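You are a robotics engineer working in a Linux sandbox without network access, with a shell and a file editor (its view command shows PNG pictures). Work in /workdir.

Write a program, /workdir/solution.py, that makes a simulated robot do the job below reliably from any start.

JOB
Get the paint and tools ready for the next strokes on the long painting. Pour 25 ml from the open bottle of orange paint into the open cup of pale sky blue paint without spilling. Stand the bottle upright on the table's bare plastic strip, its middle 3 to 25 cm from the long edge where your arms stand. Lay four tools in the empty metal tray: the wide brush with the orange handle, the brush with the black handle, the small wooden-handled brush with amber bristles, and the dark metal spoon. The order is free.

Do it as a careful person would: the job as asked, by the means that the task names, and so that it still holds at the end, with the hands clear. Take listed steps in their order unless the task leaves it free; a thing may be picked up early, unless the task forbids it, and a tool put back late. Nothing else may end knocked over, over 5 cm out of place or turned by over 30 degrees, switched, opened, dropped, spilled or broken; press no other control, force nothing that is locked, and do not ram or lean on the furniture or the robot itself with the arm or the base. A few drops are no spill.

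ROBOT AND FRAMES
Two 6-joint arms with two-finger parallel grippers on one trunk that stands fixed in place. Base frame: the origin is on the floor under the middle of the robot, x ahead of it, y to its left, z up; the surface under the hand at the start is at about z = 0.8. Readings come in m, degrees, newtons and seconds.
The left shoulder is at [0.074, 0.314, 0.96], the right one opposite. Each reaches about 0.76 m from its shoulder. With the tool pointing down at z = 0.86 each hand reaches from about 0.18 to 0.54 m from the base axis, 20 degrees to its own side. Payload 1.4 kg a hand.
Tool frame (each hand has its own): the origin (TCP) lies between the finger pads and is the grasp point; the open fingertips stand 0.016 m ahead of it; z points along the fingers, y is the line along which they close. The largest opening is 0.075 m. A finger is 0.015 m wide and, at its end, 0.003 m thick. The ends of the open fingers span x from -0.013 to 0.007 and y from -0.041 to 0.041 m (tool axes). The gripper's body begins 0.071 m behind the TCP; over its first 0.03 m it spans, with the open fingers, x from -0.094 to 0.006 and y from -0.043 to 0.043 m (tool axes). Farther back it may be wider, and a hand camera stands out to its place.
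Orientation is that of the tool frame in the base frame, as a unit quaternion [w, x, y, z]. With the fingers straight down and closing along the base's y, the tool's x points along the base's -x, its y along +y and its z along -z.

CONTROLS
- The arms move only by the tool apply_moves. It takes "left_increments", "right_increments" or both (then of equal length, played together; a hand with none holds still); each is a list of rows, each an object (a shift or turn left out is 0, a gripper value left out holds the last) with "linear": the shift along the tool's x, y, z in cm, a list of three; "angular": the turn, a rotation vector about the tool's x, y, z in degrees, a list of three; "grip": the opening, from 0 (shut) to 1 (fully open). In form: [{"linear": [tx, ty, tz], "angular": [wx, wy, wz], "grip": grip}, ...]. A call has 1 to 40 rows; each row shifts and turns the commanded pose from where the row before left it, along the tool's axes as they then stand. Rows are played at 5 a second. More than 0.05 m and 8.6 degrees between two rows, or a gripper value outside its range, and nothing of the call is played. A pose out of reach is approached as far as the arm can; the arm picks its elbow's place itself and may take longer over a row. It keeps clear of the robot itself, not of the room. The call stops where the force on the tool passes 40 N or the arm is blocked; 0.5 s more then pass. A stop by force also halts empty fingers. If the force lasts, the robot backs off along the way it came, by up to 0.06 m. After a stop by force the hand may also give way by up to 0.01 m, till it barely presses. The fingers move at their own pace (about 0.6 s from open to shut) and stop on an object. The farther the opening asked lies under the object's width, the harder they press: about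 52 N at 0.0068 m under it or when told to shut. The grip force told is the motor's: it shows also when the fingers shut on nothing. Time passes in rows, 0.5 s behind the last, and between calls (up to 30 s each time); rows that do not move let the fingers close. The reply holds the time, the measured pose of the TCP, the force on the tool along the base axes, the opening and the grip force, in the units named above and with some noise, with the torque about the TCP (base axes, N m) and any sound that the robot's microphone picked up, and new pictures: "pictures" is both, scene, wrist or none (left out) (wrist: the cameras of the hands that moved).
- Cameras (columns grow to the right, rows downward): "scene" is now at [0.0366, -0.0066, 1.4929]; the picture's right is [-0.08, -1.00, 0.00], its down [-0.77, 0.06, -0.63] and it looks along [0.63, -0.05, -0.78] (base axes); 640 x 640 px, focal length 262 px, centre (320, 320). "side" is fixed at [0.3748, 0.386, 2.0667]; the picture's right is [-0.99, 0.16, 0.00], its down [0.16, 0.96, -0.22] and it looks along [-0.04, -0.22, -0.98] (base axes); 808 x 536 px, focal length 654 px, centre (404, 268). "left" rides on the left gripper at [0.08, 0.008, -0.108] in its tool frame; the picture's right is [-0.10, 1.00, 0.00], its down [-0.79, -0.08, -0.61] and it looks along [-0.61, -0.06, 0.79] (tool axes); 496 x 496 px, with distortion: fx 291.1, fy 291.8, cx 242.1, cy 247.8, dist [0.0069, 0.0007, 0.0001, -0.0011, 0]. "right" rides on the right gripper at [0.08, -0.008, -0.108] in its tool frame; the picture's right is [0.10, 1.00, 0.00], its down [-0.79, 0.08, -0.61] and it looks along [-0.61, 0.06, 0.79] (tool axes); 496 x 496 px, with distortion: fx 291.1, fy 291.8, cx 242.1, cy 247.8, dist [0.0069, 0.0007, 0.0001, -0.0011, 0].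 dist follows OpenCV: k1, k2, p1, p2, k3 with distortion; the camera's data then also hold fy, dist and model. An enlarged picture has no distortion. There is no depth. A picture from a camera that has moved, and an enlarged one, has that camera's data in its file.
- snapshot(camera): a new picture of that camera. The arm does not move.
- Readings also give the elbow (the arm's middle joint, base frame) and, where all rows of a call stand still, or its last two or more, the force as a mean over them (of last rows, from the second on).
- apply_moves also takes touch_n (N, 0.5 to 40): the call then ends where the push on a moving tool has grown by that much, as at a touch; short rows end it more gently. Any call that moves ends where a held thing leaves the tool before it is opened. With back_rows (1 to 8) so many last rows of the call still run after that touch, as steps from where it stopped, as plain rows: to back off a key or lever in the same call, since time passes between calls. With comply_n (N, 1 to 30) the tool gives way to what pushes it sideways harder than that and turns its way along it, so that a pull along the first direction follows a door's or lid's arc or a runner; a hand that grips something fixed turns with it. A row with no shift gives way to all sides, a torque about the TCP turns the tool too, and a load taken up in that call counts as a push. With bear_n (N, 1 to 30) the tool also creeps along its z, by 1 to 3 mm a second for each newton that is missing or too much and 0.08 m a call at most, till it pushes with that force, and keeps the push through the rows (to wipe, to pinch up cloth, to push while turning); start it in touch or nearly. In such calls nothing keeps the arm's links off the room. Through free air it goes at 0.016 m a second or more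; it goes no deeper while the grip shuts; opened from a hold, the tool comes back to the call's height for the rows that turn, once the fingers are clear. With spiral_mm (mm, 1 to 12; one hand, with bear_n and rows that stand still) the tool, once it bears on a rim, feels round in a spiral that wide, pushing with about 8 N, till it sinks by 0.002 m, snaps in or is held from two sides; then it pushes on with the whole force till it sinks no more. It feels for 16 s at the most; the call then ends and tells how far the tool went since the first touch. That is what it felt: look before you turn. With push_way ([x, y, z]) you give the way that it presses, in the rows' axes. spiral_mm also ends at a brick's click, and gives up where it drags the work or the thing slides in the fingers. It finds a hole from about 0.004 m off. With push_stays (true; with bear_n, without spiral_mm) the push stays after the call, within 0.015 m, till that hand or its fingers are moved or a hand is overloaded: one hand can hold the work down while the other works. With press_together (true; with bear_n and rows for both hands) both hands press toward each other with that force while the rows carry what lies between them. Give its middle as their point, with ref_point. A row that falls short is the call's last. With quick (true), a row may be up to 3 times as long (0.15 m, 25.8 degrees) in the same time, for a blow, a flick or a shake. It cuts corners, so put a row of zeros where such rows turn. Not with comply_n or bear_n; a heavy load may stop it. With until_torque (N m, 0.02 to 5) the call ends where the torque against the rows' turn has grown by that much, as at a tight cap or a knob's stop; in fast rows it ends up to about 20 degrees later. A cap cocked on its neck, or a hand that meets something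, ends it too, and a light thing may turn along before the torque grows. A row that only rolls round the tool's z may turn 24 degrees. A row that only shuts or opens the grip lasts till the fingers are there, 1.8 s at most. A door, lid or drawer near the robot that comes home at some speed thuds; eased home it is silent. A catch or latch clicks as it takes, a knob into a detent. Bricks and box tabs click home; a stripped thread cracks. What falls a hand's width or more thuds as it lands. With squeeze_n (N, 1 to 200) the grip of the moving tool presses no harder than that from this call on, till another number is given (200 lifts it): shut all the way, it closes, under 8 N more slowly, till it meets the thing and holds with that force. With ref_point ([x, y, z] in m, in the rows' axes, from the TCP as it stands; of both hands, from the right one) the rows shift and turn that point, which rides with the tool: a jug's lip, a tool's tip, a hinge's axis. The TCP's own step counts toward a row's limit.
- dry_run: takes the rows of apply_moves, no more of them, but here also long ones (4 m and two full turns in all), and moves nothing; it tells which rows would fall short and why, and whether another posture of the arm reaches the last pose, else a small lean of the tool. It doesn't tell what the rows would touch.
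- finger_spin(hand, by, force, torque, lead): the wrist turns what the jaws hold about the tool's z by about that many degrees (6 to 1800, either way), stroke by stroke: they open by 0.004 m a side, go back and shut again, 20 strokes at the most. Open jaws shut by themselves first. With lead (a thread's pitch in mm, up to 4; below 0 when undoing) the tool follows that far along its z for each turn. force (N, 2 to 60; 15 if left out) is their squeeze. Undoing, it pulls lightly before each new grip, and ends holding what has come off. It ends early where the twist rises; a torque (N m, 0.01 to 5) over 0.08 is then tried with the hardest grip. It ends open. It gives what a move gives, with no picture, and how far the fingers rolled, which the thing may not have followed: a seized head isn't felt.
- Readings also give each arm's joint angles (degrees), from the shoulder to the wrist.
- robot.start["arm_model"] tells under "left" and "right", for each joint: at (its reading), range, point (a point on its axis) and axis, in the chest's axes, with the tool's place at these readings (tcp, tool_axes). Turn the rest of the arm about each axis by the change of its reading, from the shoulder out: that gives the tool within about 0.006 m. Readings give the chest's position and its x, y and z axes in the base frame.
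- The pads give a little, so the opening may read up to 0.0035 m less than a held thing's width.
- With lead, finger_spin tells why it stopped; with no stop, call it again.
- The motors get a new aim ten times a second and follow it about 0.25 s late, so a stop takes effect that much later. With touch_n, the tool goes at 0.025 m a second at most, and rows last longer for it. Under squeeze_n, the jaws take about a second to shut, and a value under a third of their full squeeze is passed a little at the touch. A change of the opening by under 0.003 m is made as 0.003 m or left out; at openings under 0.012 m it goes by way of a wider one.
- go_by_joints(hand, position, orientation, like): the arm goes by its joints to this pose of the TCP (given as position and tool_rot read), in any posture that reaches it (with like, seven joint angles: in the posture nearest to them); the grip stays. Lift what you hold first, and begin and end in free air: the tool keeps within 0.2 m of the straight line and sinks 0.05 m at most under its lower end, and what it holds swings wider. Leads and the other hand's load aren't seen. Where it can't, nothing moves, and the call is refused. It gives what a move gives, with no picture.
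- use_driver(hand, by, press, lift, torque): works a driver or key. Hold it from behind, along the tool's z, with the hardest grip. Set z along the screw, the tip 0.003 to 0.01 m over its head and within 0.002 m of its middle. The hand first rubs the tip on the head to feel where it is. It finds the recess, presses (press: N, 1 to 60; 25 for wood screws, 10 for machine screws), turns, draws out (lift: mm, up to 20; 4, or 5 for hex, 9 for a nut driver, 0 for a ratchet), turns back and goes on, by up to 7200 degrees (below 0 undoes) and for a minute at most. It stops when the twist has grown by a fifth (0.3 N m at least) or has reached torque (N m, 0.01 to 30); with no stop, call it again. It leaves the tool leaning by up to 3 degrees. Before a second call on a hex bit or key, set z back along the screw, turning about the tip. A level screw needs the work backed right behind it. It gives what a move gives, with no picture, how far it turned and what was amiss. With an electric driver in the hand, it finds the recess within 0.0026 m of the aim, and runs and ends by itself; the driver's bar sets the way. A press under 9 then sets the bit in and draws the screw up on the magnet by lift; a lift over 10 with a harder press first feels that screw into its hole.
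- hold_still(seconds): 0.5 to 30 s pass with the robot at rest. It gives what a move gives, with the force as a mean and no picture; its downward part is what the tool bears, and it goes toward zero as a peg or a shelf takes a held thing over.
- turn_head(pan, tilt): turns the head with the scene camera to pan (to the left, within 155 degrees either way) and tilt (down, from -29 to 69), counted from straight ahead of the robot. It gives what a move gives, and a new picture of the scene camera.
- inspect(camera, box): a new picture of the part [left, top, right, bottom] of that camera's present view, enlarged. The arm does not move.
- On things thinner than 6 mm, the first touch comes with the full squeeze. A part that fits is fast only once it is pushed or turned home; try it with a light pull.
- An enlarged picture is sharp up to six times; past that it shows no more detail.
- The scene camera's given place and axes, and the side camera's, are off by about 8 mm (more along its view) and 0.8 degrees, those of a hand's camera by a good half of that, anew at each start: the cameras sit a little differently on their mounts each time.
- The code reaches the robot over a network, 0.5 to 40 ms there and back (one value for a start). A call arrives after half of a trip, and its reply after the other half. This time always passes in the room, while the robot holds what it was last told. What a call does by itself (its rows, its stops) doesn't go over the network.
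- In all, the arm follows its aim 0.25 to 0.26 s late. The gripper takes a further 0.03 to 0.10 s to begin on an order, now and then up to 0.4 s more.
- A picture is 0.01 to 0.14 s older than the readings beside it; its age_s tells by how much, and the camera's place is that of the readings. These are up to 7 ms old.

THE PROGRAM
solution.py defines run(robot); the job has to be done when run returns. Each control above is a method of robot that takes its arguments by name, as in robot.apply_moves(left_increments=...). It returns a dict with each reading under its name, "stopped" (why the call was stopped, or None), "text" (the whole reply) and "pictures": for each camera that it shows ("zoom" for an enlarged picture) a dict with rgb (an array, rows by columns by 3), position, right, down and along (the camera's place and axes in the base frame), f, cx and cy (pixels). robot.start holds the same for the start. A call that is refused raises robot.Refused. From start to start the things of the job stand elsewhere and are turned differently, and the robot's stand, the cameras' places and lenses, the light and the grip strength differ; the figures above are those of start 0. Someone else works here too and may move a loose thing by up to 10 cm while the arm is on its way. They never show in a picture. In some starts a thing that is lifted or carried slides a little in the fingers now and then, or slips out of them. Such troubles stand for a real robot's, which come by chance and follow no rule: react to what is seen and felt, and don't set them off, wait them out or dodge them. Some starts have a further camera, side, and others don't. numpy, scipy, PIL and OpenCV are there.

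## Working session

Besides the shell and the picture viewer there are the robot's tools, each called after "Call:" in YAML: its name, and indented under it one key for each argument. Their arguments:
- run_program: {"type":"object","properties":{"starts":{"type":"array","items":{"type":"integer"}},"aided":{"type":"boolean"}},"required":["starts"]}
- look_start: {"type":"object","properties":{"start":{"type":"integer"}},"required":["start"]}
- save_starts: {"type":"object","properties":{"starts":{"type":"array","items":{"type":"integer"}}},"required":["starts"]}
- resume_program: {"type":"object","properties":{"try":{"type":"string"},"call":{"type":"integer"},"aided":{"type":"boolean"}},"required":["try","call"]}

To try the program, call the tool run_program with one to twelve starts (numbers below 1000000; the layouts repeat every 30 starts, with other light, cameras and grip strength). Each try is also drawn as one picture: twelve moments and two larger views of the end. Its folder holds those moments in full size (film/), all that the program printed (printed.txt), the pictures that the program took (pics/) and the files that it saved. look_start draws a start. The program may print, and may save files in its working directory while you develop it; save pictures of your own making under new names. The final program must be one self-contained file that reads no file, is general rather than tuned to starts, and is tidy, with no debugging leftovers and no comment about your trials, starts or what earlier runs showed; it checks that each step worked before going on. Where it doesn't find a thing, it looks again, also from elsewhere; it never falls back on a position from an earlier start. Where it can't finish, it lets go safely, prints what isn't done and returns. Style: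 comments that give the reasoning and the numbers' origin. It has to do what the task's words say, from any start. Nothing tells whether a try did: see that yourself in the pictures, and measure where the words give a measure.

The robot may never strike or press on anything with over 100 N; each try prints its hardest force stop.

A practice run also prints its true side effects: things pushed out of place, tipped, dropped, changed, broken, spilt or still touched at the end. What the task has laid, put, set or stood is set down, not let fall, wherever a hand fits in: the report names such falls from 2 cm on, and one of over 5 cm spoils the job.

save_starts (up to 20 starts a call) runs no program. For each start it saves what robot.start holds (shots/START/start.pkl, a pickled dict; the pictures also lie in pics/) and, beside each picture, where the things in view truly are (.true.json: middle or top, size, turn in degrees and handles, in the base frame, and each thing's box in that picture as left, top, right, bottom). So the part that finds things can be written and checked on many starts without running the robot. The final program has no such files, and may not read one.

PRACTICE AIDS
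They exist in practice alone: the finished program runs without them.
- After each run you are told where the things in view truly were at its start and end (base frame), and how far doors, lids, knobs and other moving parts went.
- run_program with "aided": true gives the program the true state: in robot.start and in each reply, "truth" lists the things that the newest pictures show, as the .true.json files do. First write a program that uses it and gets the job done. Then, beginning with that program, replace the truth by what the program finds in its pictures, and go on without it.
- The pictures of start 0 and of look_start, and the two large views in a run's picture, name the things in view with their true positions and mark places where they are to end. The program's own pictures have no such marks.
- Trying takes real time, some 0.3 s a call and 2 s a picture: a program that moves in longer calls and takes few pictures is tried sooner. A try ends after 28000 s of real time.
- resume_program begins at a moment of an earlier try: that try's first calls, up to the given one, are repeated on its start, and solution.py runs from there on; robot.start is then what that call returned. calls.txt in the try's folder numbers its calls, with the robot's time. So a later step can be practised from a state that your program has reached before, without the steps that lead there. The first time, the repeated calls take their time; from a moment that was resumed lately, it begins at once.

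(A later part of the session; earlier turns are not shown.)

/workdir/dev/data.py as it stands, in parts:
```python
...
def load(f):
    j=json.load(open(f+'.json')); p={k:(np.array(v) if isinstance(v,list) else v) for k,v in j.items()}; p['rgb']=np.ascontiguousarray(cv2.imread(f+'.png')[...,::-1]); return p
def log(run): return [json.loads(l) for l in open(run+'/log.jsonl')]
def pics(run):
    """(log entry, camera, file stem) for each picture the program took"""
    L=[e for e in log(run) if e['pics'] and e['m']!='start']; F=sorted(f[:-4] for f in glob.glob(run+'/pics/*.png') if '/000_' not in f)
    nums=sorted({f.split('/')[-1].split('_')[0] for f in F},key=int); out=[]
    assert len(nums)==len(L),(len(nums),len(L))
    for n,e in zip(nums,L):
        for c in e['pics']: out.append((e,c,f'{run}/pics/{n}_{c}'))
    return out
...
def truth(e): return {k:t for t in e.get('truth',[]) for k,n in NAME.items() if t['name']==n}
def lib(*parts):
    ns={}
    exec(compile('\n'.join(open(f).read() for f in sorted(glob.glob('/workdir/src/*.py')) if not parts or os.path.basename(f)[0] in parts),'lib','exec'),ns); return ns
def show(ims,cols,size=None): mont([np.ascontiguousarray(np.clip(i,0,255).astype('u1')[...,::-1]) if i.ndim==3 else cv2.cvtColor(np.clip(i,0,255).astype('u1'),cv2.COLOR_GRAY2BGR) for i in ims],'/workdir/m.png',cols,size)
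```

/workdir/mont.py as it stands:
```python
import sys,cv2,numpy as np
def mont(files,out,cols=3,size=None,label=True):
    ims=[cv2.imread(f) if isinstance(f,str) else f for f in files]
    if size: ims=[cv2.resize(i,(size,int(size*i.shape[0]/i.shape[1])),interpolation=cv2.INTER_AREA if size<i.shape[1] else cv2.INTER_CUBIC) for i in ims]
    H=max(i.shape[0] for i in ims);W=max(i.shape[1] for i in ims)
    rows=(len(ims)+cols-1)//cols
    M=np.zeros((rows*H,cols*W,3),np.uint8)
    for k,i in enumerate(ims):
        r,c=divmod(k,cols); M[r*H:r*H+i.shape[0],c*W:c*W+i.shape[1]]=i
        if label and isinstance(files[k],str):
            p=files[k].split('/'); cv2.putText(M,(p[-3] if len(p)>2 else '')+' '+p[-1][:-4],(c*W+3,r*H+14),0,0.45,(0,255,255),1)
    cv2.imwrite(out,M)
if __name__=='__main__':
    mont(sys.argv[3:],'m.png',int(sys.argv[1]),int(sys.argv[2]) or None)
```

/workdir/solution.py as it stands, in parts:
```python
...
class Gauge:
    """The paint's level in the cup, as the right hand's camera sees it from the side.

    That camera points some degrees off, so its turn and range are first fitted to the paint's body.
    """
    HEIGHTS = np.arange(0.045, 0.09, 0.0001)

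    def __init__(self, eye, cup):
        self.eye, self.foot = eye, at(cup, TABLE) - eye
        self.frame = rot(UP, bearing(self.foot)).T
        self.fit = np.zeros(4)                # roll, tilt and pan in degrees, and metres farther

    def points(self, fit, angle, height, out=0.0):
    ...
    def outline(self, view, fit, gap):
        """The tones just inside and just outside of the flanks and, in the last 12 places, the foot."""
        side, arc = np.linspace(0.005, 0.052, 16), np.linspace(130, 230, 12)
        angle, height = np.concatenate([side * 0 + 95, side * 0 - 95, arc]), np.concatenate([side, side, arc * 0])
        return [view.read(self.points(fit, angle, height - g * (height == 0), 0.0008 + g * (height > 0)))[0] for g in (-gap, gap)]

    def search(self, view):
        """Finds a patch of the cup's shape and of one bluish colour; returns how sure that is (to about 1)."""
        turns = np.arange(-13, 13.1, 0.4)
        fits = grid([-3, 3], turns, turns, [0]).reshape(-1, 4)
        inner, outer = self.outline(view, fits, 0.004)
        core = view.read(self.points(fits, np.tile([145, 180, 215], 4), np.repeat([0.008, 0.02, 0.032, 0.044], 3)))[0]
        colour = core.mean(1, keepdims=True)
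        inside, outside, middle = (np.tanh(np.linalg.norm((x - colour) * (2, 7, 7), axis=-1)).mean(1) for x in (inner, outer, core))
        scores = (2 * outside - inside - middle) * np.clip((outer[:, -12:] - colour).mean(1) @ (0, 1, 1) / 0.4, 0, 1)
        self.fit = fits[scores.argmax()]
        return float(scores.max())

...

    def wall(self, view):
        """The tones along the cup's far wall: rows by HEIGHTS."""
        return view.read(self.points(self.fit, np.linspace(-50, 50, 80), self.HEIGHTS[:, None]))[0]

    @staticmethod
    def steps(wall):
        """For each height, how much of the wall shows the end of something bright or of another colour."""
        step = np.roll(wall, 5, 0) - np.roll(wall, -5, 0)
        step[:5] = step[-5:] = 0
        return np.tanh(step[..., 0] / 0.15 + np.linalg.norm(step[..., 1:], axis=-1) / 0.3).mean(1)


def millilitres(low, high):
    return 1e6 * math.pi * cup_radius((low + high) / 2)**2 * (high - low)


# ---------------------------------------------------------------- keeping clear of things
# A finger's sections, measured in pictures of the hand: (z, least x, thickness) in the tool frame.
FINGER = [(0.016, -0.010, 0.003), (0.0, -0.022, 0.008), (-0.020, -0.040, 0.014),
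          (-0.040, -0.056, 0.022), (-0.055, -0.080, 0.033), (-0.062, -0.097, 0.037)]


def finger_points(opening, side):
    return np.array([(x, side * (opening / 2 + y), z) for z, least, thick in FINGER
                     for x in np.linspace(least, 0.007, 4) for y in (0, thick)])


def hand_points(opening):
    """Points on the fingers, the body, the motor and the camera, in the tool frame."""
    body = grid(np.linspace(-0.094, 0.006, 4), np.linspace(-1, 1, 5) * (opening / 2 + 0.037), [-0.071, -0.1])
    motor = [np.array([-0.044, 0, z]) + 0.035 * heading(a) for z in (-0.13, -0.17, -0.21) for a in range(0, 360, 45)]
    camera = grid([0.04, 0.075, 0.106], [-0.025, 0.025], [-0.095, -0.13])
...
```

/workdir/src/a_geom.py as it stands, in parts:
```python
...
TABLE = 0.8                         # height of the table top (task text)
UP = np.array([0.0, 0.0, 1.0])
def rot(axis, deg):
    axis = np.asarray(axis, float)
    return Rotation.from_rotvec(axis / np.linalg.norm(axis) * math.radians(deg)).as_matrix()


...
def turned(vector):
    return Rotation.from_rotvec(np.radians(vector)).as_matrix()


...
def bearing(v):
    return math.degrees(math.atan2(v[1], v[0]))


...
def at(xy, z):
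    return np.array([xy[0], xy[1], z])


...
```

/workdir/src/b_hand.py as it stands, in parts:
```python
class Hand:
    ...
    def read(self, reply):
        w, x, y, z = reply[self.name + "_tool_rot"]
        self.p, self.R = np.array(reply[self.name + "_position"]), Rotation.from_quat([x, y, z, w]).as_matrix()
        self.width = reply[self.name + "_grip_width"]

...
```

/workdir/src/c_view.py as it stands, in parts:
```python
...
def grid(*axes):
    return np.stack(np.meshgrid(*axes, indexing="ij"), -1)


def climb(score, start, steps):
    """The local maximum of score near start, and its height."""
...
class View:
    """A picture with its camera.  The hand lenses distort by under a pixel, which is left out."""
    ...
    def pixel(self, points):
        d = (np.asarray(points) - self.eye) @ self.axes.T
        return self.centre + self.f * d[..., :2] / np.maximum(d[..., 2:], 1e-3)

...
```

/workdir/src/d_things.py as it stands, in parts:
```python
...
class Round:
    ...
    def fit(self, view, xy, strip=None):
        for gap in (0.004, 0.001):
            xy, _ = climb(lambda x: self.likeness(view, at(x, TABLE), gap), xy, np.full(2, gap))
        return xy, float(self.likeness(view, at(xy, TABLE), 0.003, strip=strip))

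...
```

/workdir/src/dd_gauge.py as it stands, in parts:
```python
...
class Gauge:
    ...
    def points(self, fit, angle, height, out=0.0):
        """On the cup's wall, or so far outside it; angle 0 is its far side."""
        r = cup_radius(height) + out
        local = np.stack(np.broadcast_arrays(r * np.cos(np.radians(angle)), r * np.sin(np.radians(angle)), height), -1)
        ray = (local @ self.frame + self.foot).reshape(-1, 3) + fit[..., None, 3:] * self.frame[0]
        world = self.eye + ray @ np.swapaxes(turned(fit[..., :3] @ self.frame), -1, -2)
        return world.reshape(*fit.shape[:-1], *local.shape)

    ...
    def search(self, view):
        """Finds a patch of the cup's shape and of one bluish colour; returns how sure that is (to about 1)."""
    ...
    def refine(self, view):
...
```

View /workdir/m.png

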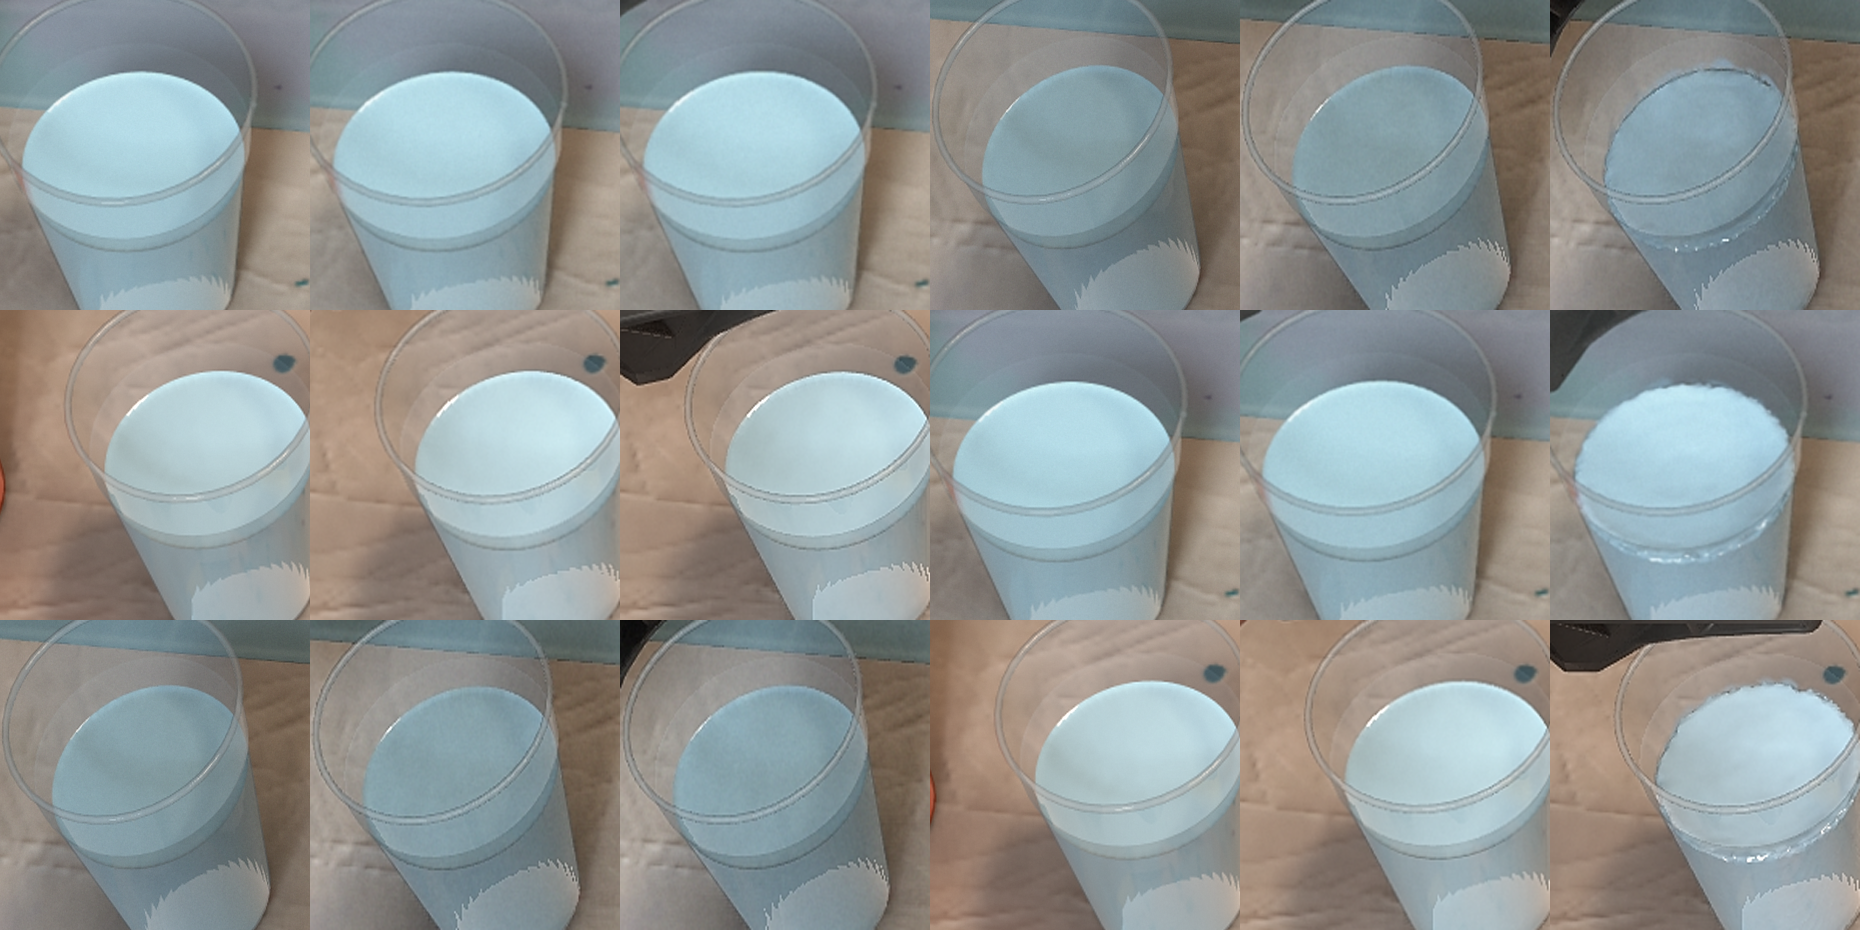

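```bash
cd /workdir; cat dev/e_watch.py | head -60; ./py - <<'E'
from data import *
for r in sorted(glob.glob('runs/01[4-9]*'))+sorted(glob.glob('runs/020*')):
    try: P=pics(r)
    except Exception as x: print(r,x); continue
    t=[(e['tag'],c) for e,c,f in P if c=='right' or (c=='zoom' and e['k'].get('camera')=='right')]
    print(r,len(t),t[:5])
E
```

```text
def P(*a): print(*[np.round(x,4) if isinstance(x,(np.ndarray,float)) else x for x in a],file=_F,flush=True)
def tint(view,cup):
    a=np.radians(np.linspace(-40,40,9)+bearing(view.eye[:2]-cup)); z=np.linspace(0.006,0.03,7)[:,None]
    pts=np.stack([cup[0]+(0.025+z*0.13)*np.cos(a),cup[1]+(0.025+z*0.13)*np.sin(a),TABLE+z+0*a],-1)
    return np.median(view.read(pts)[0].reshape(-1,3),0)
def run(robot):
    global _F; _F=open('notes.txt','w'); np.set_printoptions(suppress=True,linewidth=200)
    robot=Logged(robot); j=Job(robot); hand=j.hands[1]; right=j.hands[-1]
    def tr(n='squeeze bottle'): return robot.truth(n)
    for h in j.hands.values():
        h.move(at(h.p,1.0),step=0.03); j.park(h)
    robot.tag='survey'; j.survey(); P(j.scores,j.cap,j.bottle,j.cup,tr()['centre'],tr('blue paint cup')['centre'])
    def cupzoom(): return j.zoom('scene',j.whole,corners((*(j.cup-0.05),TABLE),(*(j.cup+0.05),TABLE+0.1)))
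    robot.tag='cup0'; cupzoom()
    _,_,yaw,lean=plan_hold(j.bottle,j.posts(['bottle'])); foot,axis=at(j.bottle,TABLE),UP
    for back,span in zip(BACKS,([0.05,0.05,0.03],[0.012,0.012,0.008],[0.012,0.012,0.008])):
        p,R=holding_pose(foot,yaw,lean,back)
        if back==BACKS[0]: j.travel(hand,p,R,opening=0.075)
        else: hand.move(p,R,step=0.01)
        hand.settle(); robot.tag='look %.3f'%back
        f2,axis,score=BOTTLE.spot(j.hand_view(hand),foot,UP,np.diag(span)@rot(UP,yaw).T)
        P('look',back,'shift',(f2-foot)@rot(UP,yaw)*1000,'axis',np.degrees(axis@rot(UP,yaw))[:2],score,tr()['centre'],tr()['tilt'])
        if back>0: foot=f2
        if back==BACKS[1]: hand.move(*holding_pose(foot,yaw,lean,back)); hand.settle()
    hand.grip(0,squeeze_n=40); robot.tag='held'; j.hand_view(hand); P('grip',hand.width,tr()['centre'],tr()['tilt'])
    hand.move(hand.goal[0]+0.04*UP,step=0.01); hand.settle(0.004); robot.tag='lifted'; j.hand_view(hand); P('lift',hand.width,tr()['centre'],tr()['tilt'])
    offset=foot-at(j.bottle,TABLE); P('offset',offset*1000); load=bottle_points(lean); j.bottle=None
    way,twist=plan_pour(j.cup,lean,j.posts()); P('plan',yaw,lean,way,twist)
    p0,R0=holding_pose(np.zeros(3),0,lean); foot_h,axis_h=-p0@R0,UP@R0
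    def goal(tilt):
        p,R=pouring_pose(j.cup,lean,way,twist,tilt); return p+offset,R
    j.travel(hand,*goal(40),load); hand.settle()
    def align(tilt):
        robot.tag='align %d %.1f %d %d'%(tilt,way,twist,lean)
        v=j.zoom('scene',j.whole,np.vstack([at(j.cup,TABLE)+corners((-0.06,-0.06,0),(0.06,0.06,0.1)),hand.p+hand.R@foot_h+corners([-0.07]*3,[0.07]*3)]))
        f0=hand.p+hand.R@foot_h-offset; line=(f0-v.eye)/np.linalg.norm(f0-v.eye); a=np.cross(line,UP); a/=np.linalg.norm(a)
        f,ax,s=BOTTLE.spot(v,f0,hand.R@axis_h,np.array([a*0.035,np.cross(line,a)*0.035,line*0.0015]))
        P('align',tilt,'offset',offset*1000,'shift',(f-f0)*1000,'axis',ax,hand.R@axis_h,s,'cup',CUP.fit(v,j.cup,j.strip),tr()['centre'],tr()['tilt'])
        j.hand_view(hand)
        return f-f0+0.158*(ax-hand.R@axis_h)*0.5
    offset=offset-align(40); hand.move(*goal(52),step=0.008,turn=3); hand.settle()
    offset=offset-align(52); hand.move(*goal(54),step=0.008,turn=3); hand.settle()
    hand.move(*goal(62),step=0.008,turn=3); hand.settle()
    for el in (4,12,20,28):
        far=next(f for f in np.arange(0.34,0.6,0.02) if slack(*watching_pose(j.cup,f,el),-1)>8); P('watch',el,far)
        j.travel(right,*watching_pose(j.cup,far,el)); right.settle(0.005)
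        robot.tag='obs %d'%el; w=View(robot.snapshot(camera='right')['pictures']['right']); j.zoom('right',w,at(j.cup,TABLE)+corners((-0.06,-0.06,-0.04),(0.06,0.06,0.17)))
    return
    hand.move(*goal(40)); j.park(right)
    spot,yaw=plan_stand(j.edge,lambda xy:1,j.posts(),lean); P('stand',j.edge,spot,yaw,tr('front strip'))
    offset=foot-at(foot,TABLE); p,R=holding_pose(at(spot,TABLE)+offset,yaw,lean)
    j.travel(hand,p+0.04*UP,R,load); hand.settle(); robot.tag='lifted'; j.hand_view(hand); P('over',tr()['centre'],tr()['tilt'])
    ok=hand.touch_down(p[2]-0.04); robot.tag='down'; j.hand_view(hand); P('down',ok,(hand.p-p)*1000,(hand.goal[0]-p)*1000,tr()['centre'],tr()['tilt'])
    hand.grip(0.075); robot.tag='open'; j.hand_view(hand); P('open',(hand.p-p)*1000,tr()['centre'],tr()['tilt'])
    hand.move(*holding_pose(at(spot,TABLE)+offset,yaw,lean,0.11),step=0.012); j.hand_view(hand); P('back',tr()['centre'],tr()['tilt'])
    j.bottle=spot; j.park(hand); robot.tag='cup1'; cupzoom(); robot.tag='survey'; j.survey(); P(j.scores,j.bottle,j.cup)
runs/014_start0 0 []
runs/014_start3 0 []
runs/015_start10 0 []
runs/015_start12 0 []
runs/015_start17 0 []
runs/015_start20 0 []
runs/015_start23 0 []
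runs/015_start26 0 []
runs/015_start28 0 []
runs/015_start29 0 []
runs/015_start4 0 []
runs/015_start6 0 []
runs/016_start0 0 []
runs/017_start0 6 [('look black brush', 'right'), ('look black brush', 'right'), ('over black brush', 'right'), ('look small brush', 'right'), ('look small brush', 'right')]
runs/018_start0 4 [('obs0', 'right'), ('obs0', 'zoom'), ('obs1', 'right'), ('obs1', 'zoom')]
runs/018_start12 4 [('obs0', 'right'), ('obs0', 'zoom'), ('obs1', 'right'), ('obs1', 'zoom')]
runs/019_start10 8 [('obs 4', 'right'), ('obs 4', 'zoom'), ('obs 12', 'right'), ('obs 12', 'zoom'), ('obs 20', 'right')]
runs/019_start12 8 [('obs 4', 'right'), ('obs 4', 'zoom'), ('obs 12', 'right'), ('obs 12', 'zoom'), ('obs 20', 'right')]
runs/019_start17 8 [('obs 4', 'right'), ('obs 4', 'zoom'), ('obs 12', 'right'), ('obs 12', 'zoom'), ('obs 20', 'right')]
runs/019_start3 8 [('obs 4', 'right'), ('obs 4', 'zoom'), ('obs 12', 'right'), ('obs 12', 'zoom'), ('obs 20', 'right')]
runs/020_start10 43 [('obs', 'right'), ('obs', 'zoom'), ('pour', 'zoom'), ('pour', 'zoom'), ('pour', 'zoom')]
runs/020_start17 58 [('obs', 'right'), ('obs', 'zoom'), ('pour', 'zoom'), ('pour', 'zoom'), ('pour', 'zoom')]
runs/020_start3 50 [('obs', 'right'), ('obs', 'zoom'), ('pour', 'zoom'), ('pour', 'zoom'), ('pour', 'zoom')]
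```

```bash
cd /workdir; cat > /tmp/g3.py <<'E'
from data import *
L=lib(); View=L['View']; ims=[]
H=np.arange(0.045,0.09,0.0001)
def steps(wall,k=3):
    step = np.roll(wall, k, 0) - np.roll(wall, -k, 0); step[:k] = step[-k:] = 0
    return np.tanh(np.linalg.norm(step*(1,0.6,0.6), axis=-1) / 0.2).mean(1)
for run in sys.argv[1:]:
    P=[x for x in pics(run) if x[0]['tag'] in('obs','obs 4')]; cup=np.array(truth(log(run)[0])['cup']['centre'][:2])
    w=View(load(P[0][2])); v=View(load(P[1][2])); G=L['Gauge'](w.eye,cup); s=G.search(w); G.refine(v)
    def wall(A,sl): return v.read(G.points(G.fit,A,H[:,None]+sl*np.sin(np.radians(A))))[0]
    A=np.linspace(-55,55,80); best=None
    for sl in np.arange(-0.004,0.0041,0.0002):
        far=steps(wall(A,sl)); near=steps(wall(A+180,sl),6); sc=far+0.5*near-np.roll(np.maximum.accumulate(near),25)*(H>0.048)
        if best is None or far[sc.argmax()]>best[0]: best=far[sc.argmax()],sl,far,near,sc
    _,sl,far,near,sc=best; i=sc.argmax(); print(run,'%.2f'%s,G.fit,'slant %.1f h %.1f far %.2f near %.2f (peak at %.1f) score %.2f'%(sl*1e3,H[i]*1e3,far[i],near[i],H[near[:i+20].argmax()]*1e3,sc[i]))
    im=np.zeros((450,270,3),'u1'); im[:,:80]=L['read_at'](v.rgb,v.pixel(G.points(G.fit,A,H[:,None]+sl*np.sin(np.radians(A)))))[0]
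    for c,col in ((far,(255,0,0)),(near,(0,255,0)),(sc,(255,255,255))): cv2.polylines(im,[np.column_stack([130+c*90,np.arange(450)]).astype('i4')],False,col)
    ims.append(im[::-1])
cv2.imwrite('m.png',np.hstack(ims)[...,::-1])
E
./py /tmp/g3.py runs/020_start{3,17,10} runs/019_start{3,17,10,12}
```

```text
runs/020_start3 0.85 [ 1.     -5.1143  4.0286  0.    ] slant -1.0 h 61.5 far 0.95 near 0.05 (peak at 63.0) score 0.96
runs/020_start17 1.00 [-0.4286 -8.0857  3.7143  0.0017] slant 1.2 h 83.4 far 0.64 near 0.45 (peak at 84.0) score 0.42
runs/020_start10 0.70 [-4.7143  1.2     1.7    -0.0017] slant 1.4 h 61.4 far 0.89 near 0.41 (peak at 60.9) score 1.05
runs/019_start3 0.88 [-1.2857 -5.3429  4.2571  0.    ] slant 0.2 h 62.0 far 0.70 near 0.39 (peak at 62.3) score 0.85
runs/019_start17 1.02 [ 0.1429 -8.4857  3.9714  0.    ] slant -0.2 h 57.7 far 0.53 near 0.05 (peak at 59.6) score 0.49
runs/019_start10 0.74 [-0.7143  1.6571  0.5     0.0043] slant -0.4 h 63.8 far 0.48 near 0.22 (peak at 62.0) score 0.28
runs/019_start12 0.95 [-0.4286 -1.9143  0.7    -0.0043] slant -0.4 h 63.1 far 0.72 near 0.67 (peak at 63.1) score 1.02
```

View /workdir/m.png

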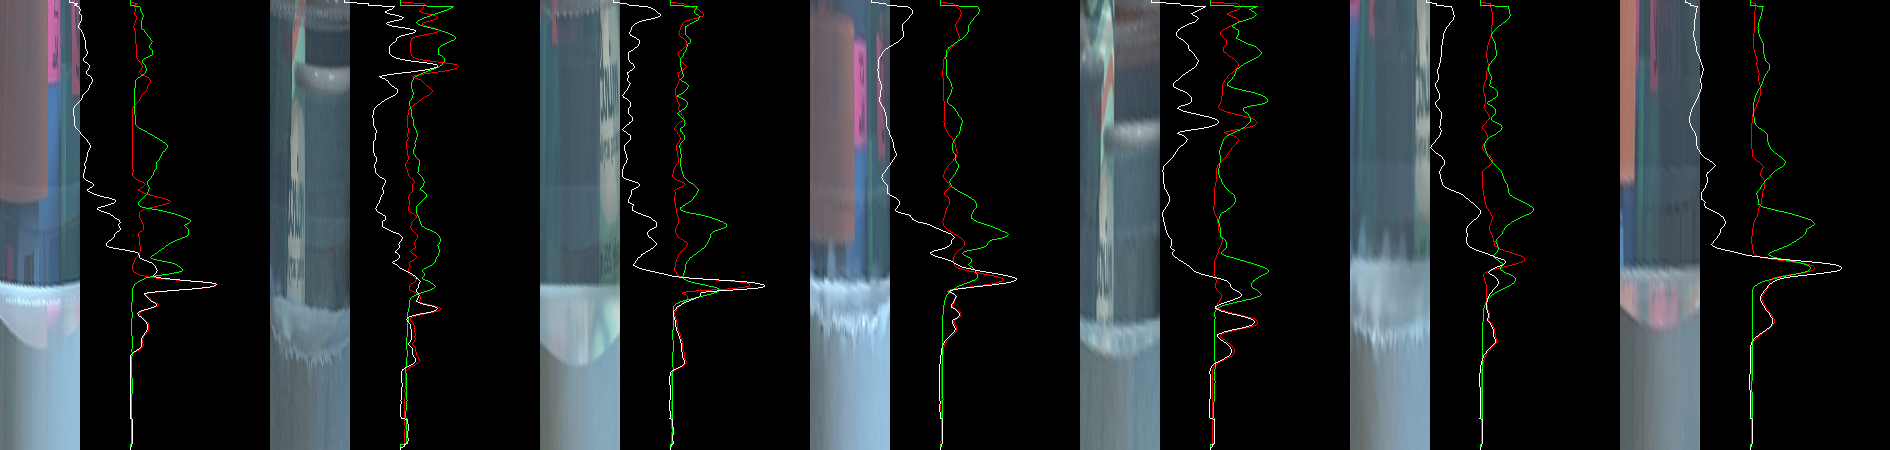

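```bash
cd /workdir; cat > /tmp/g4.py <<'E'
from data import *
L=lib(); View=L['View']; ims=[]; climb=L['climb']
for run in sys.argv[1:]:
    P=[x for x in pics(run) if x[0]['tag'] in('obs','obs 4')]; cup=np.array(truth(log(run)[0])['cup']['centre'][:2])
    w=View(load(P[0][2])); v=View(load(P[1][2])); G=L['Gauge'](w.eye,cup); s=G.search(w); G.refine(v); print(G.fit)
    Z,O=np.meshgrid(np.arange(0.104,-0.006,-0.0002),np.arange(-0.006,0.0061,0.0001),indexing='ij')
    im=np.hstack([L['read_at'](v.rgb,v.pixel(G.points(G.fit,a,Z,O*sg)))[0] for a,sg in((95,-1),(-95,1))]).astype('f')*1.3
    im[::6,60]=im[::6,181]=(255,0,0)
    for k in (0,94): im[int((104-k)/0.2),::3]=(255,255,0)
    ims.append(np.pad(im,((0,0),(0,10),(0,0))))
cv2.imwrite('m.png',np.hstack(ims).clip(0,255).astype('u1')[...,::-1])
E
./py /tmp/g4.py runs/020_start{3,17,10} runs/019_start{3,17,10,12}
```

```text
[ 1.     -5.1143  4.0286  0.    ]
[-0.4286 -8.0857  3.7143  0.0017]
[-4.7143  1.2     1.7    -0.0017]
[-1.2857 -5.3429  4.2571  0.    ]
[ 0.1429 -8.4857  3.9714  0.    ]
[-0.7143  1.6571  0.5     0.0043]
[-0.4286 -1.9143  0.7    -0.0043]
```

View /workdir/m.png

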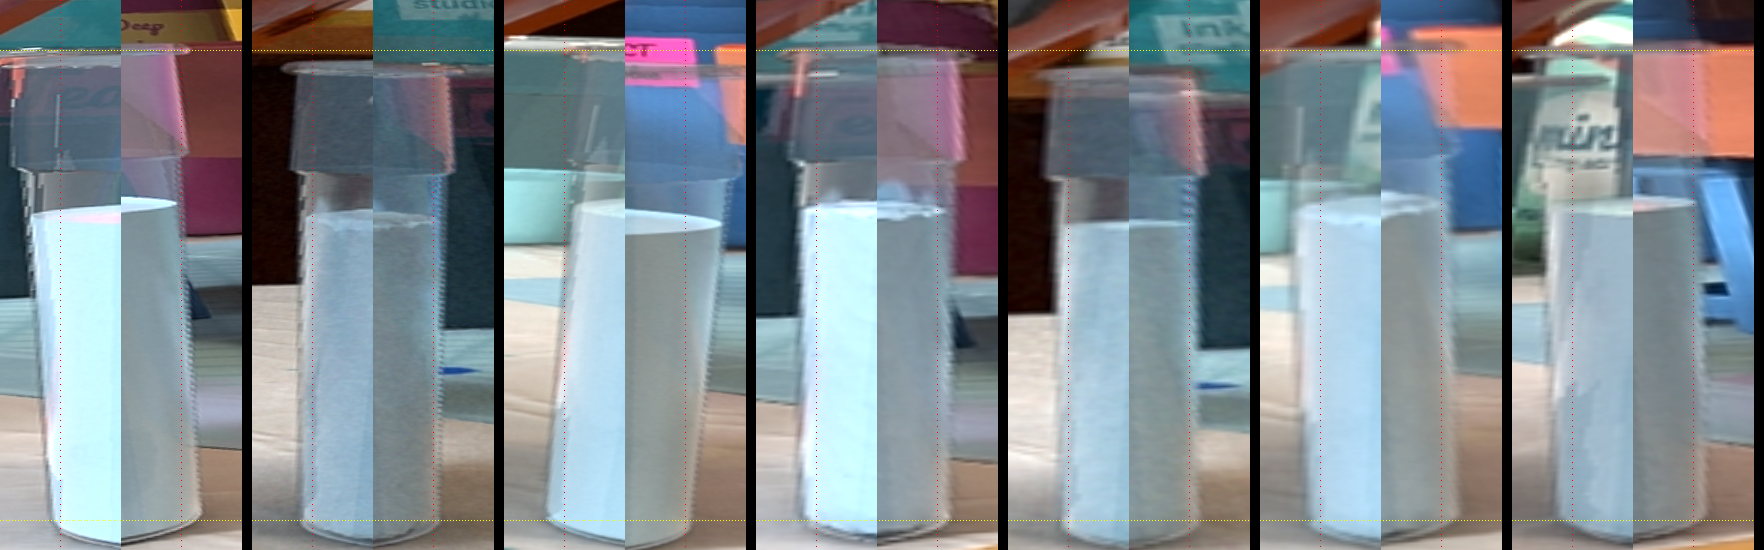

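```bash
cd /workdir; cat > src/dd_gauge.py <<'E'


def cup_radius(height):
    """Of the paint in the cup, measured against the cup's 79 mm rim."""
    return 0.0262 + 0.122 * height


def millilitres(low, high):
    return 1e6 * math.pi * cup_radius((low + high) / 2)**2 * (high - low)


class Gauge:
    """The paint's level in the cup, as the right hand's camera sees it from the side.

    That camera points some degrees off, so its turn and range are first fitted to the paint's body.
    """
    HEIGHTS = np.arange(0.045, 0.09, 0.0001)

    def __init__(self, eye, cup):
        self.eye, self.foot = eye, at(cup, TABLE) - eye
        self.frame = rot(UP, bearing(self.foot)).T
        line = (self.foot + 0.03 * UP) / np.linalg.norm(self.foot + 0.03 * UP)
        self.axes = np.array([line, self.frame[1], np.cross(line, self.frame[1])])
        self.fit = np.zeros(4)                # roll, tilt and pan in degrees, and metres farther
        self.slant = self.base = self.level = 0.0

    def points(self, fit, angle, height, out=0.0):
        """On the paint's wall, or so far outside it; angle 0 is its far side."""
        r = cup_radius(height) + out
        local = np.stack(np.broadcast_arrays(r * np.cos(np.radians(angle)), r * np.sin(np.radians(angle)), height), -1)
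        ray = (local @ self.frame + self.foot).reshape(-1, 3) + fit[..., None, 3:] * self.axes[0]
        turn = turned(fit[..., :3] * (0, 1, 1) @ self.axes) @ turned(fit[..., :1] * self.axes[0])
        return (self.eye + ray @ np.swapaxes(turn, -1, -2)).reshape(*fit.shape[:-1], *local.shape)

    def outline(self, view, fit, gap):
        """The tones just inside and just outside of the flanks and, in the last 12 places, the foot."""
        side, arc = np.linspace(0.005, 0.054, 24), np.linspace(130, 230, 12)
        angle, height = np.concatenate([side * 0 + 95, side * 0 - 95, arc]), np.concatenate([side, side, arc * 0])
        return [view.read(self.points(fit, angle, height - g * (height == 0), g * (height > 0)))[0] for g in (-gap, gap)]

    def search(self, view):
        """Finds a patch of the cup's shape and of one bluish colour; returns how sure that is (to about 1)."""
        turns = np.arange(-13, 13.1, 0.4)
        fits = grid([-3, 3], turns, turns, [0]).reshape(-1, 4)
        inner, outer = self.outline(view, fits, 0.004)
        core = view.read(self.points(fits, np.tile([145, 180, 215], 4), np.repeat([0.008, 0.02, 0.032, 0.044], 3)))[0]
        colour = core.mean(1, keepdims=True)
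        inside, outside, middle = (np.tanh(np.linalg.norm((x - colour) * (2, 7, 7), axis=-1)).mean(1) for x in (inner, outer, core))
        scores = (2 * outside - inside - middle) * np.clip((outer[:, -12:] - colour).mean(1) @ (0, 1, 1) / 0.4, 0, 1)
        self.fit = fits[scores.argmax()]
        return float(scores.max())

    def refine(self, view):
        def edges(fit, gap):
            inner, outer = self.outline(view, fit, gap)
            return np.tanh(np.linalg.norm((outer - inner) * (3, 5, 5), axis=-1)).mean(-1) - (fit[..., 3] / 0.15)**2

        scan = np.linspace(-1, 1, 15)
        for gap, spans in ((0.001, (8, 0.6, 0.7, 0.03)), (0.0005, (2, 0.2, 0.2, 0.015))):
            for moved in ((1, 0, 1, 1), (0, 1, 0, 0)):
                fits = self.fit + grid(*[scan * span if m else [0] for m, span in zip(moved, spans)]).reshape(-1, 4)
                self.fit = fits[edges(fits, gap).argmax()]
        self.fit, _ = climb(lambda fit: edges(fit, 0.0004), self.fit, np.array([0.3, 0.03, 0.03, 0.002]))
E
cat > /tmp/g4.py <<'E'
from data import *
L=lib(); View=L['View']; ims=[]; climb=L['climb']
for run in sys.argv[1:]:
    P=[x for x in pics(run) if x[0]['tag'] in('obs','obs 4')]; cup=np.array(truth(log(run)[0])['cup']['centre'][:2])
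    w=View(load(P[0][2])); v=View(load(P[1][2])); G=L['Gauge'](w.eye,cup); s=G.search(w); G.refine(v); print(G.fit)
    Z,O=np.meshgrid(np.arange(0.104,-0.006,-0.00012),np.arange(-0.004,0.0061,0.00008),indexing='ij')
    im=np.hstack([L['read_at'](v.rgb,v.pixel(G.points(G.fit,a,Z,o)))[0] for a,o in((95,O[:,::-1]),(-95,O))]).astype('f')*1.3
    n=O.shape[1]; im[::6,n-51]=im[::6,n+50]=(255,0,0); k=int((39.5-L['cup_radius'](0.093)*1000)/0.08); im[:150:3,n-51-k]=im[:150:3,n+50+k]=(0,255,0)
    for k in (0,94): im[int((104-k)/0.12),::3]=(255,255,0)
    ims.append(np.pad(im,((0,0),(0,10),(0,0))))
cv2.imwrite('m.png',np.hstack(ims).clip(0,255).astype('u1')[...,::-1])
E
./py /tmp/g4.py runs/020_start{3,17,10} runs/019_start{3,17,10,12}
```

```text
[-2.1395 -5.3241  4.182  -0.012 ]
[-0.9388 -8.1364  3.6453 -0.0028]
[-1.8283  1.0604  0.6282 -0.0123]
[-2.4356 -5.6779  4.0643 -0.0125]
[-0.8889 -8.7637  3.9663 -0.0066]
[-1.6695  1.2782  0.388  -0.0099]
[-1.0803 -2.0411  0.704  -0.0184]
```

View /workdir/m.png

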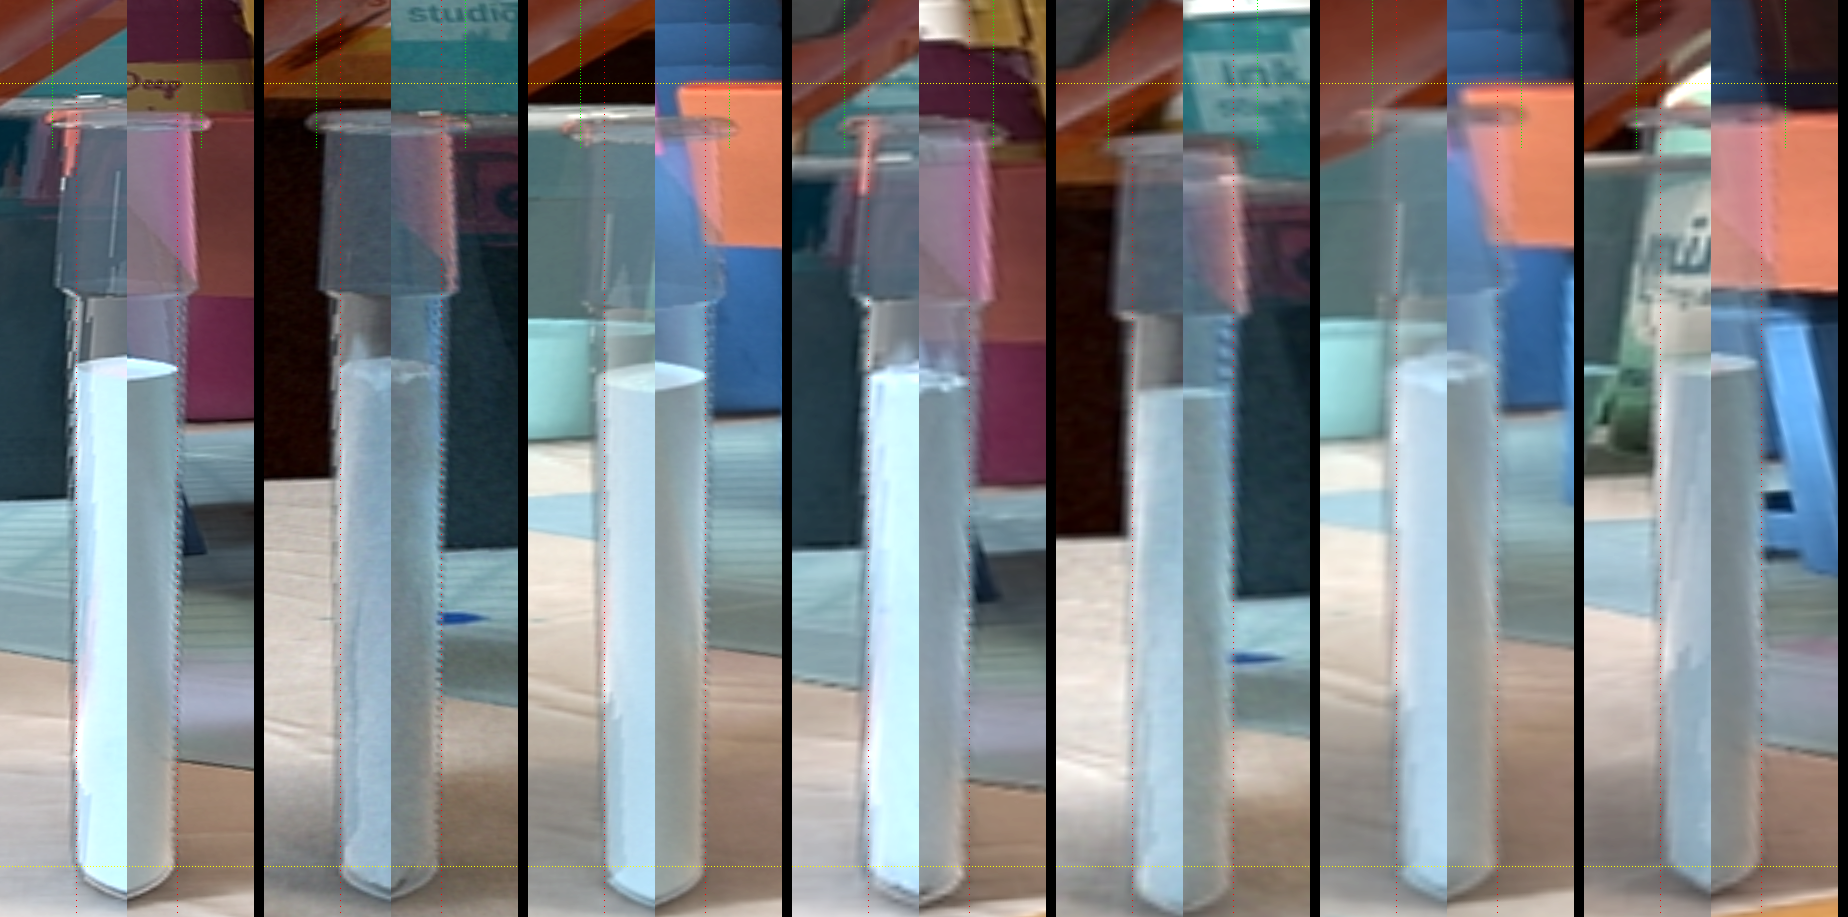

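```bash
cd /workdir; python3 - <<'E'
s=open('src/dd_gauge.py').read()
s=s.replace('''"""Of the paint in the cup, measured against the cup's 79 mm rim."""
    return 0.0262 + 0.122 * height


def millilitres(low, high):
    return 1e6 * math.pi * cup_radius((low + high) / 2)**2 * (high - low)
''','''"""Of the paint in the cup, measured in side views against the cup's height."""
    return 0.027 + 0.122 * height
''')
s=s.replace("        self.slant = self.base = self.level = 0.0\n","        self.before, self.base, self.level = None, 0.0, 0.0\n")
s+='''
    def wall(self, view):
        """The tones along the cup's far wall, in rows by HEIGHTS."""
        return view.read(self.points(self.fit, np.linspace(-55, 55, 80), self.HEIGHTS[:, None]))[0]

    def find_level(self, wall, counts):
        """Sets the level to the best edge among the places that count; returns how much of it shows (to 1)."""
        step = np.roll(wall, 4, 0) - np.roll(wall, -4, 0)
        step = step[..., 0] + 0.5 * np.linalg.norm(step[..., 1:], axis=-1)      # paint is brighter, or of another hue
        shown = (np.tanh(step / 0.12) * counts).mean(1)
        row = 8 + shown[8:-8].argmax()
        self.level = np.median(self.HEIGHTS[row - 8 + step[row - 8:row + 9].argmax(0)])
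        return float(shown[row])

    def zero(self, view):
        """Takes the level before the pour; False if it doesn't show.  The cup's own ridge, at 71 mm, is left out."""
        self.before = self.wall(view)
        shown = self.find_level(self.before, (self.HEIGHTS < 0.069)[:, None])
        self.base = self.level + 0.0007       # once it ripples, the same paint shows that much higher
        return shown > 0.6

    def poured(self, view):
        """Millilitres since zero(), and how sure that is.  Edges in the unchanged background don't count."""
        wall, heights = self.wall(view), self.HEIGHTS[:, None]
        change = wall - self.before
        change -= np.median(change[self.HEIGHTS > 0.08].reshape(-1, 3), axis=0)        # the exposure varies
        covered = np.roll(np.tanh(np.linalg.norm(change, axis=-1) / 0.08), 4, 0)
        near = (heights > max(self.level - 0.002, self.base - 0.0015)) & (heights < self.level + 0.004)
        shown = self.find_level(wall, near * np.where(heights < self.base, 1, covered))
        return 1e6 * math.pi * cup_radius((self.base + self.level) / 2)**2 * (self.level - self.base), shown
'''
open('src/dd_gauge.py','w').write(s)
E
cat > /tmp/g5.py <<'E'
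from data import *
L=lib(); View=L['View']; import time
for run in sys.argv[1:]:
    P=[x for x in pics(run) if x[0]['tag'] in('obs','pour','after')]; cup=np.array(truth(log(run)[0])['cup']['centre'][:2])+0.007
    w=View(load(P[0][2])); v=View(load(P[1][2])); G=L['Gauge'](w.eye,cup); t=time.process_time(); s=G.search(w); G.refine(v); print(run,s,G.fit,G.zero(v),G.level,time.process_time()-t)
    print(' '.join('%.1f(%.0f)'%(lambda a,b:(a,b*10))(*G.poured(View(load(f)))) for e,c,f in P[2:]))
E
./py /tmp/g5.py runs/020_start{3,17,10} 
```

```text
runs/020_start3 0.8023979460717678 [-2.0794 -4.8437  4.1492 -0.0105] True 0.06110000000000046 0.27516201
-2.6(10) 0.0(10) -0.7(10) -0.4(10) -0.4(10) -0.4(10) 0.0(10) -0.4(10) 0.0(10) -1.9(10) 0.0(10) -0.4(10) -0.4(10) 0.0(10) 0.4(10) 0.0(10) 0.4(10) -0.4(10) 0.0(10) 0.0(10) -0.4(10) 0.4(10) 0.4(10) 0.0(10) 0.0(10) 0.4(10) -1.1(10) 1.1(10) 1.1(10) 1.9(10) 2.3(10) 4.5(10) 6.0(10) 7.9(10) 9.8(10) 11.4(10) 12.1(10) 12.9(10) 14.4(10) 15.2(10) 16.0(10) 18.3(10) 20.2(10) 21.4(10) 23.4(10) 23.7(10) 24.5(10) 24.5(10)
runs/020_start17 0.9819121396043413 [-1.3047 -8.0177  3.9237 -0.0049] True 0.058200000000000376 0.23753043399999996
-2.2(8) -2.6(8) -2.9(7) -2.6(7) -2.2(8) -2.9(7) -2.6(8) -2.6(7) -2.4(7) -4.4(8) -4.8(8) -4.8(8) -4.4(8) -4.8(8) -4.4(8) -4.8(8) -4.4(8) -4.8(8) -4.4(8) -4.8(8) -4.4(8) -5.1(8) -5.1(9) -4.8(9) -2.9(8) -4.4(8) -5.1(7) -2.4(8) -3.3(7) -1.5(8) -0.4(8) 0.4(8) 2.6(9) 4.1(9) 7.0(9) 8.1(9) 10.0(8) 12.3(8) 13.8(8) 14.9(8) 17.0(7) 17.7(8) 18.3(9) 18.7(9) 19.1(9) 19.8(9) 20.2(9) 21.0(9) 21.9(9) 22.5(8) 23.7(8) 24.8(8) 26.3(8) 27.1(8) 26.2(7) 26.3(8)
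runs/020_start10 0.6519325043888639 [-1.99    1.7421  0.7362 -0.0078] True 0.06310000000000052 0.27136183700000016
-2.7(10) -2.3(10) -2.3(10) -2.7(10) -2.3(10) -2.3(10) -2.3(10) -2.3(10) -2.3(10) -1.9(10) -2.3(10) -2.3(10) -1.9(10) -2.3(10) -1.9(10) -1.9(10) -1.9(10) -1.5(10) -1.9(9) 1.1(9) 1.1(9) 0.8(9) 0.8(9) 1.5(9) 2.3(9) 3.0(9) 5.7(9) 7.3(9) 10.4(8) 11.9(7) 14.6(7) 16.6(8) 17.8(7) 19.3(6) 20.9(6) 22.3(5) 22.9(6) 24.9(9) 24.9(8) 24.9(8) 24.1(8)
```

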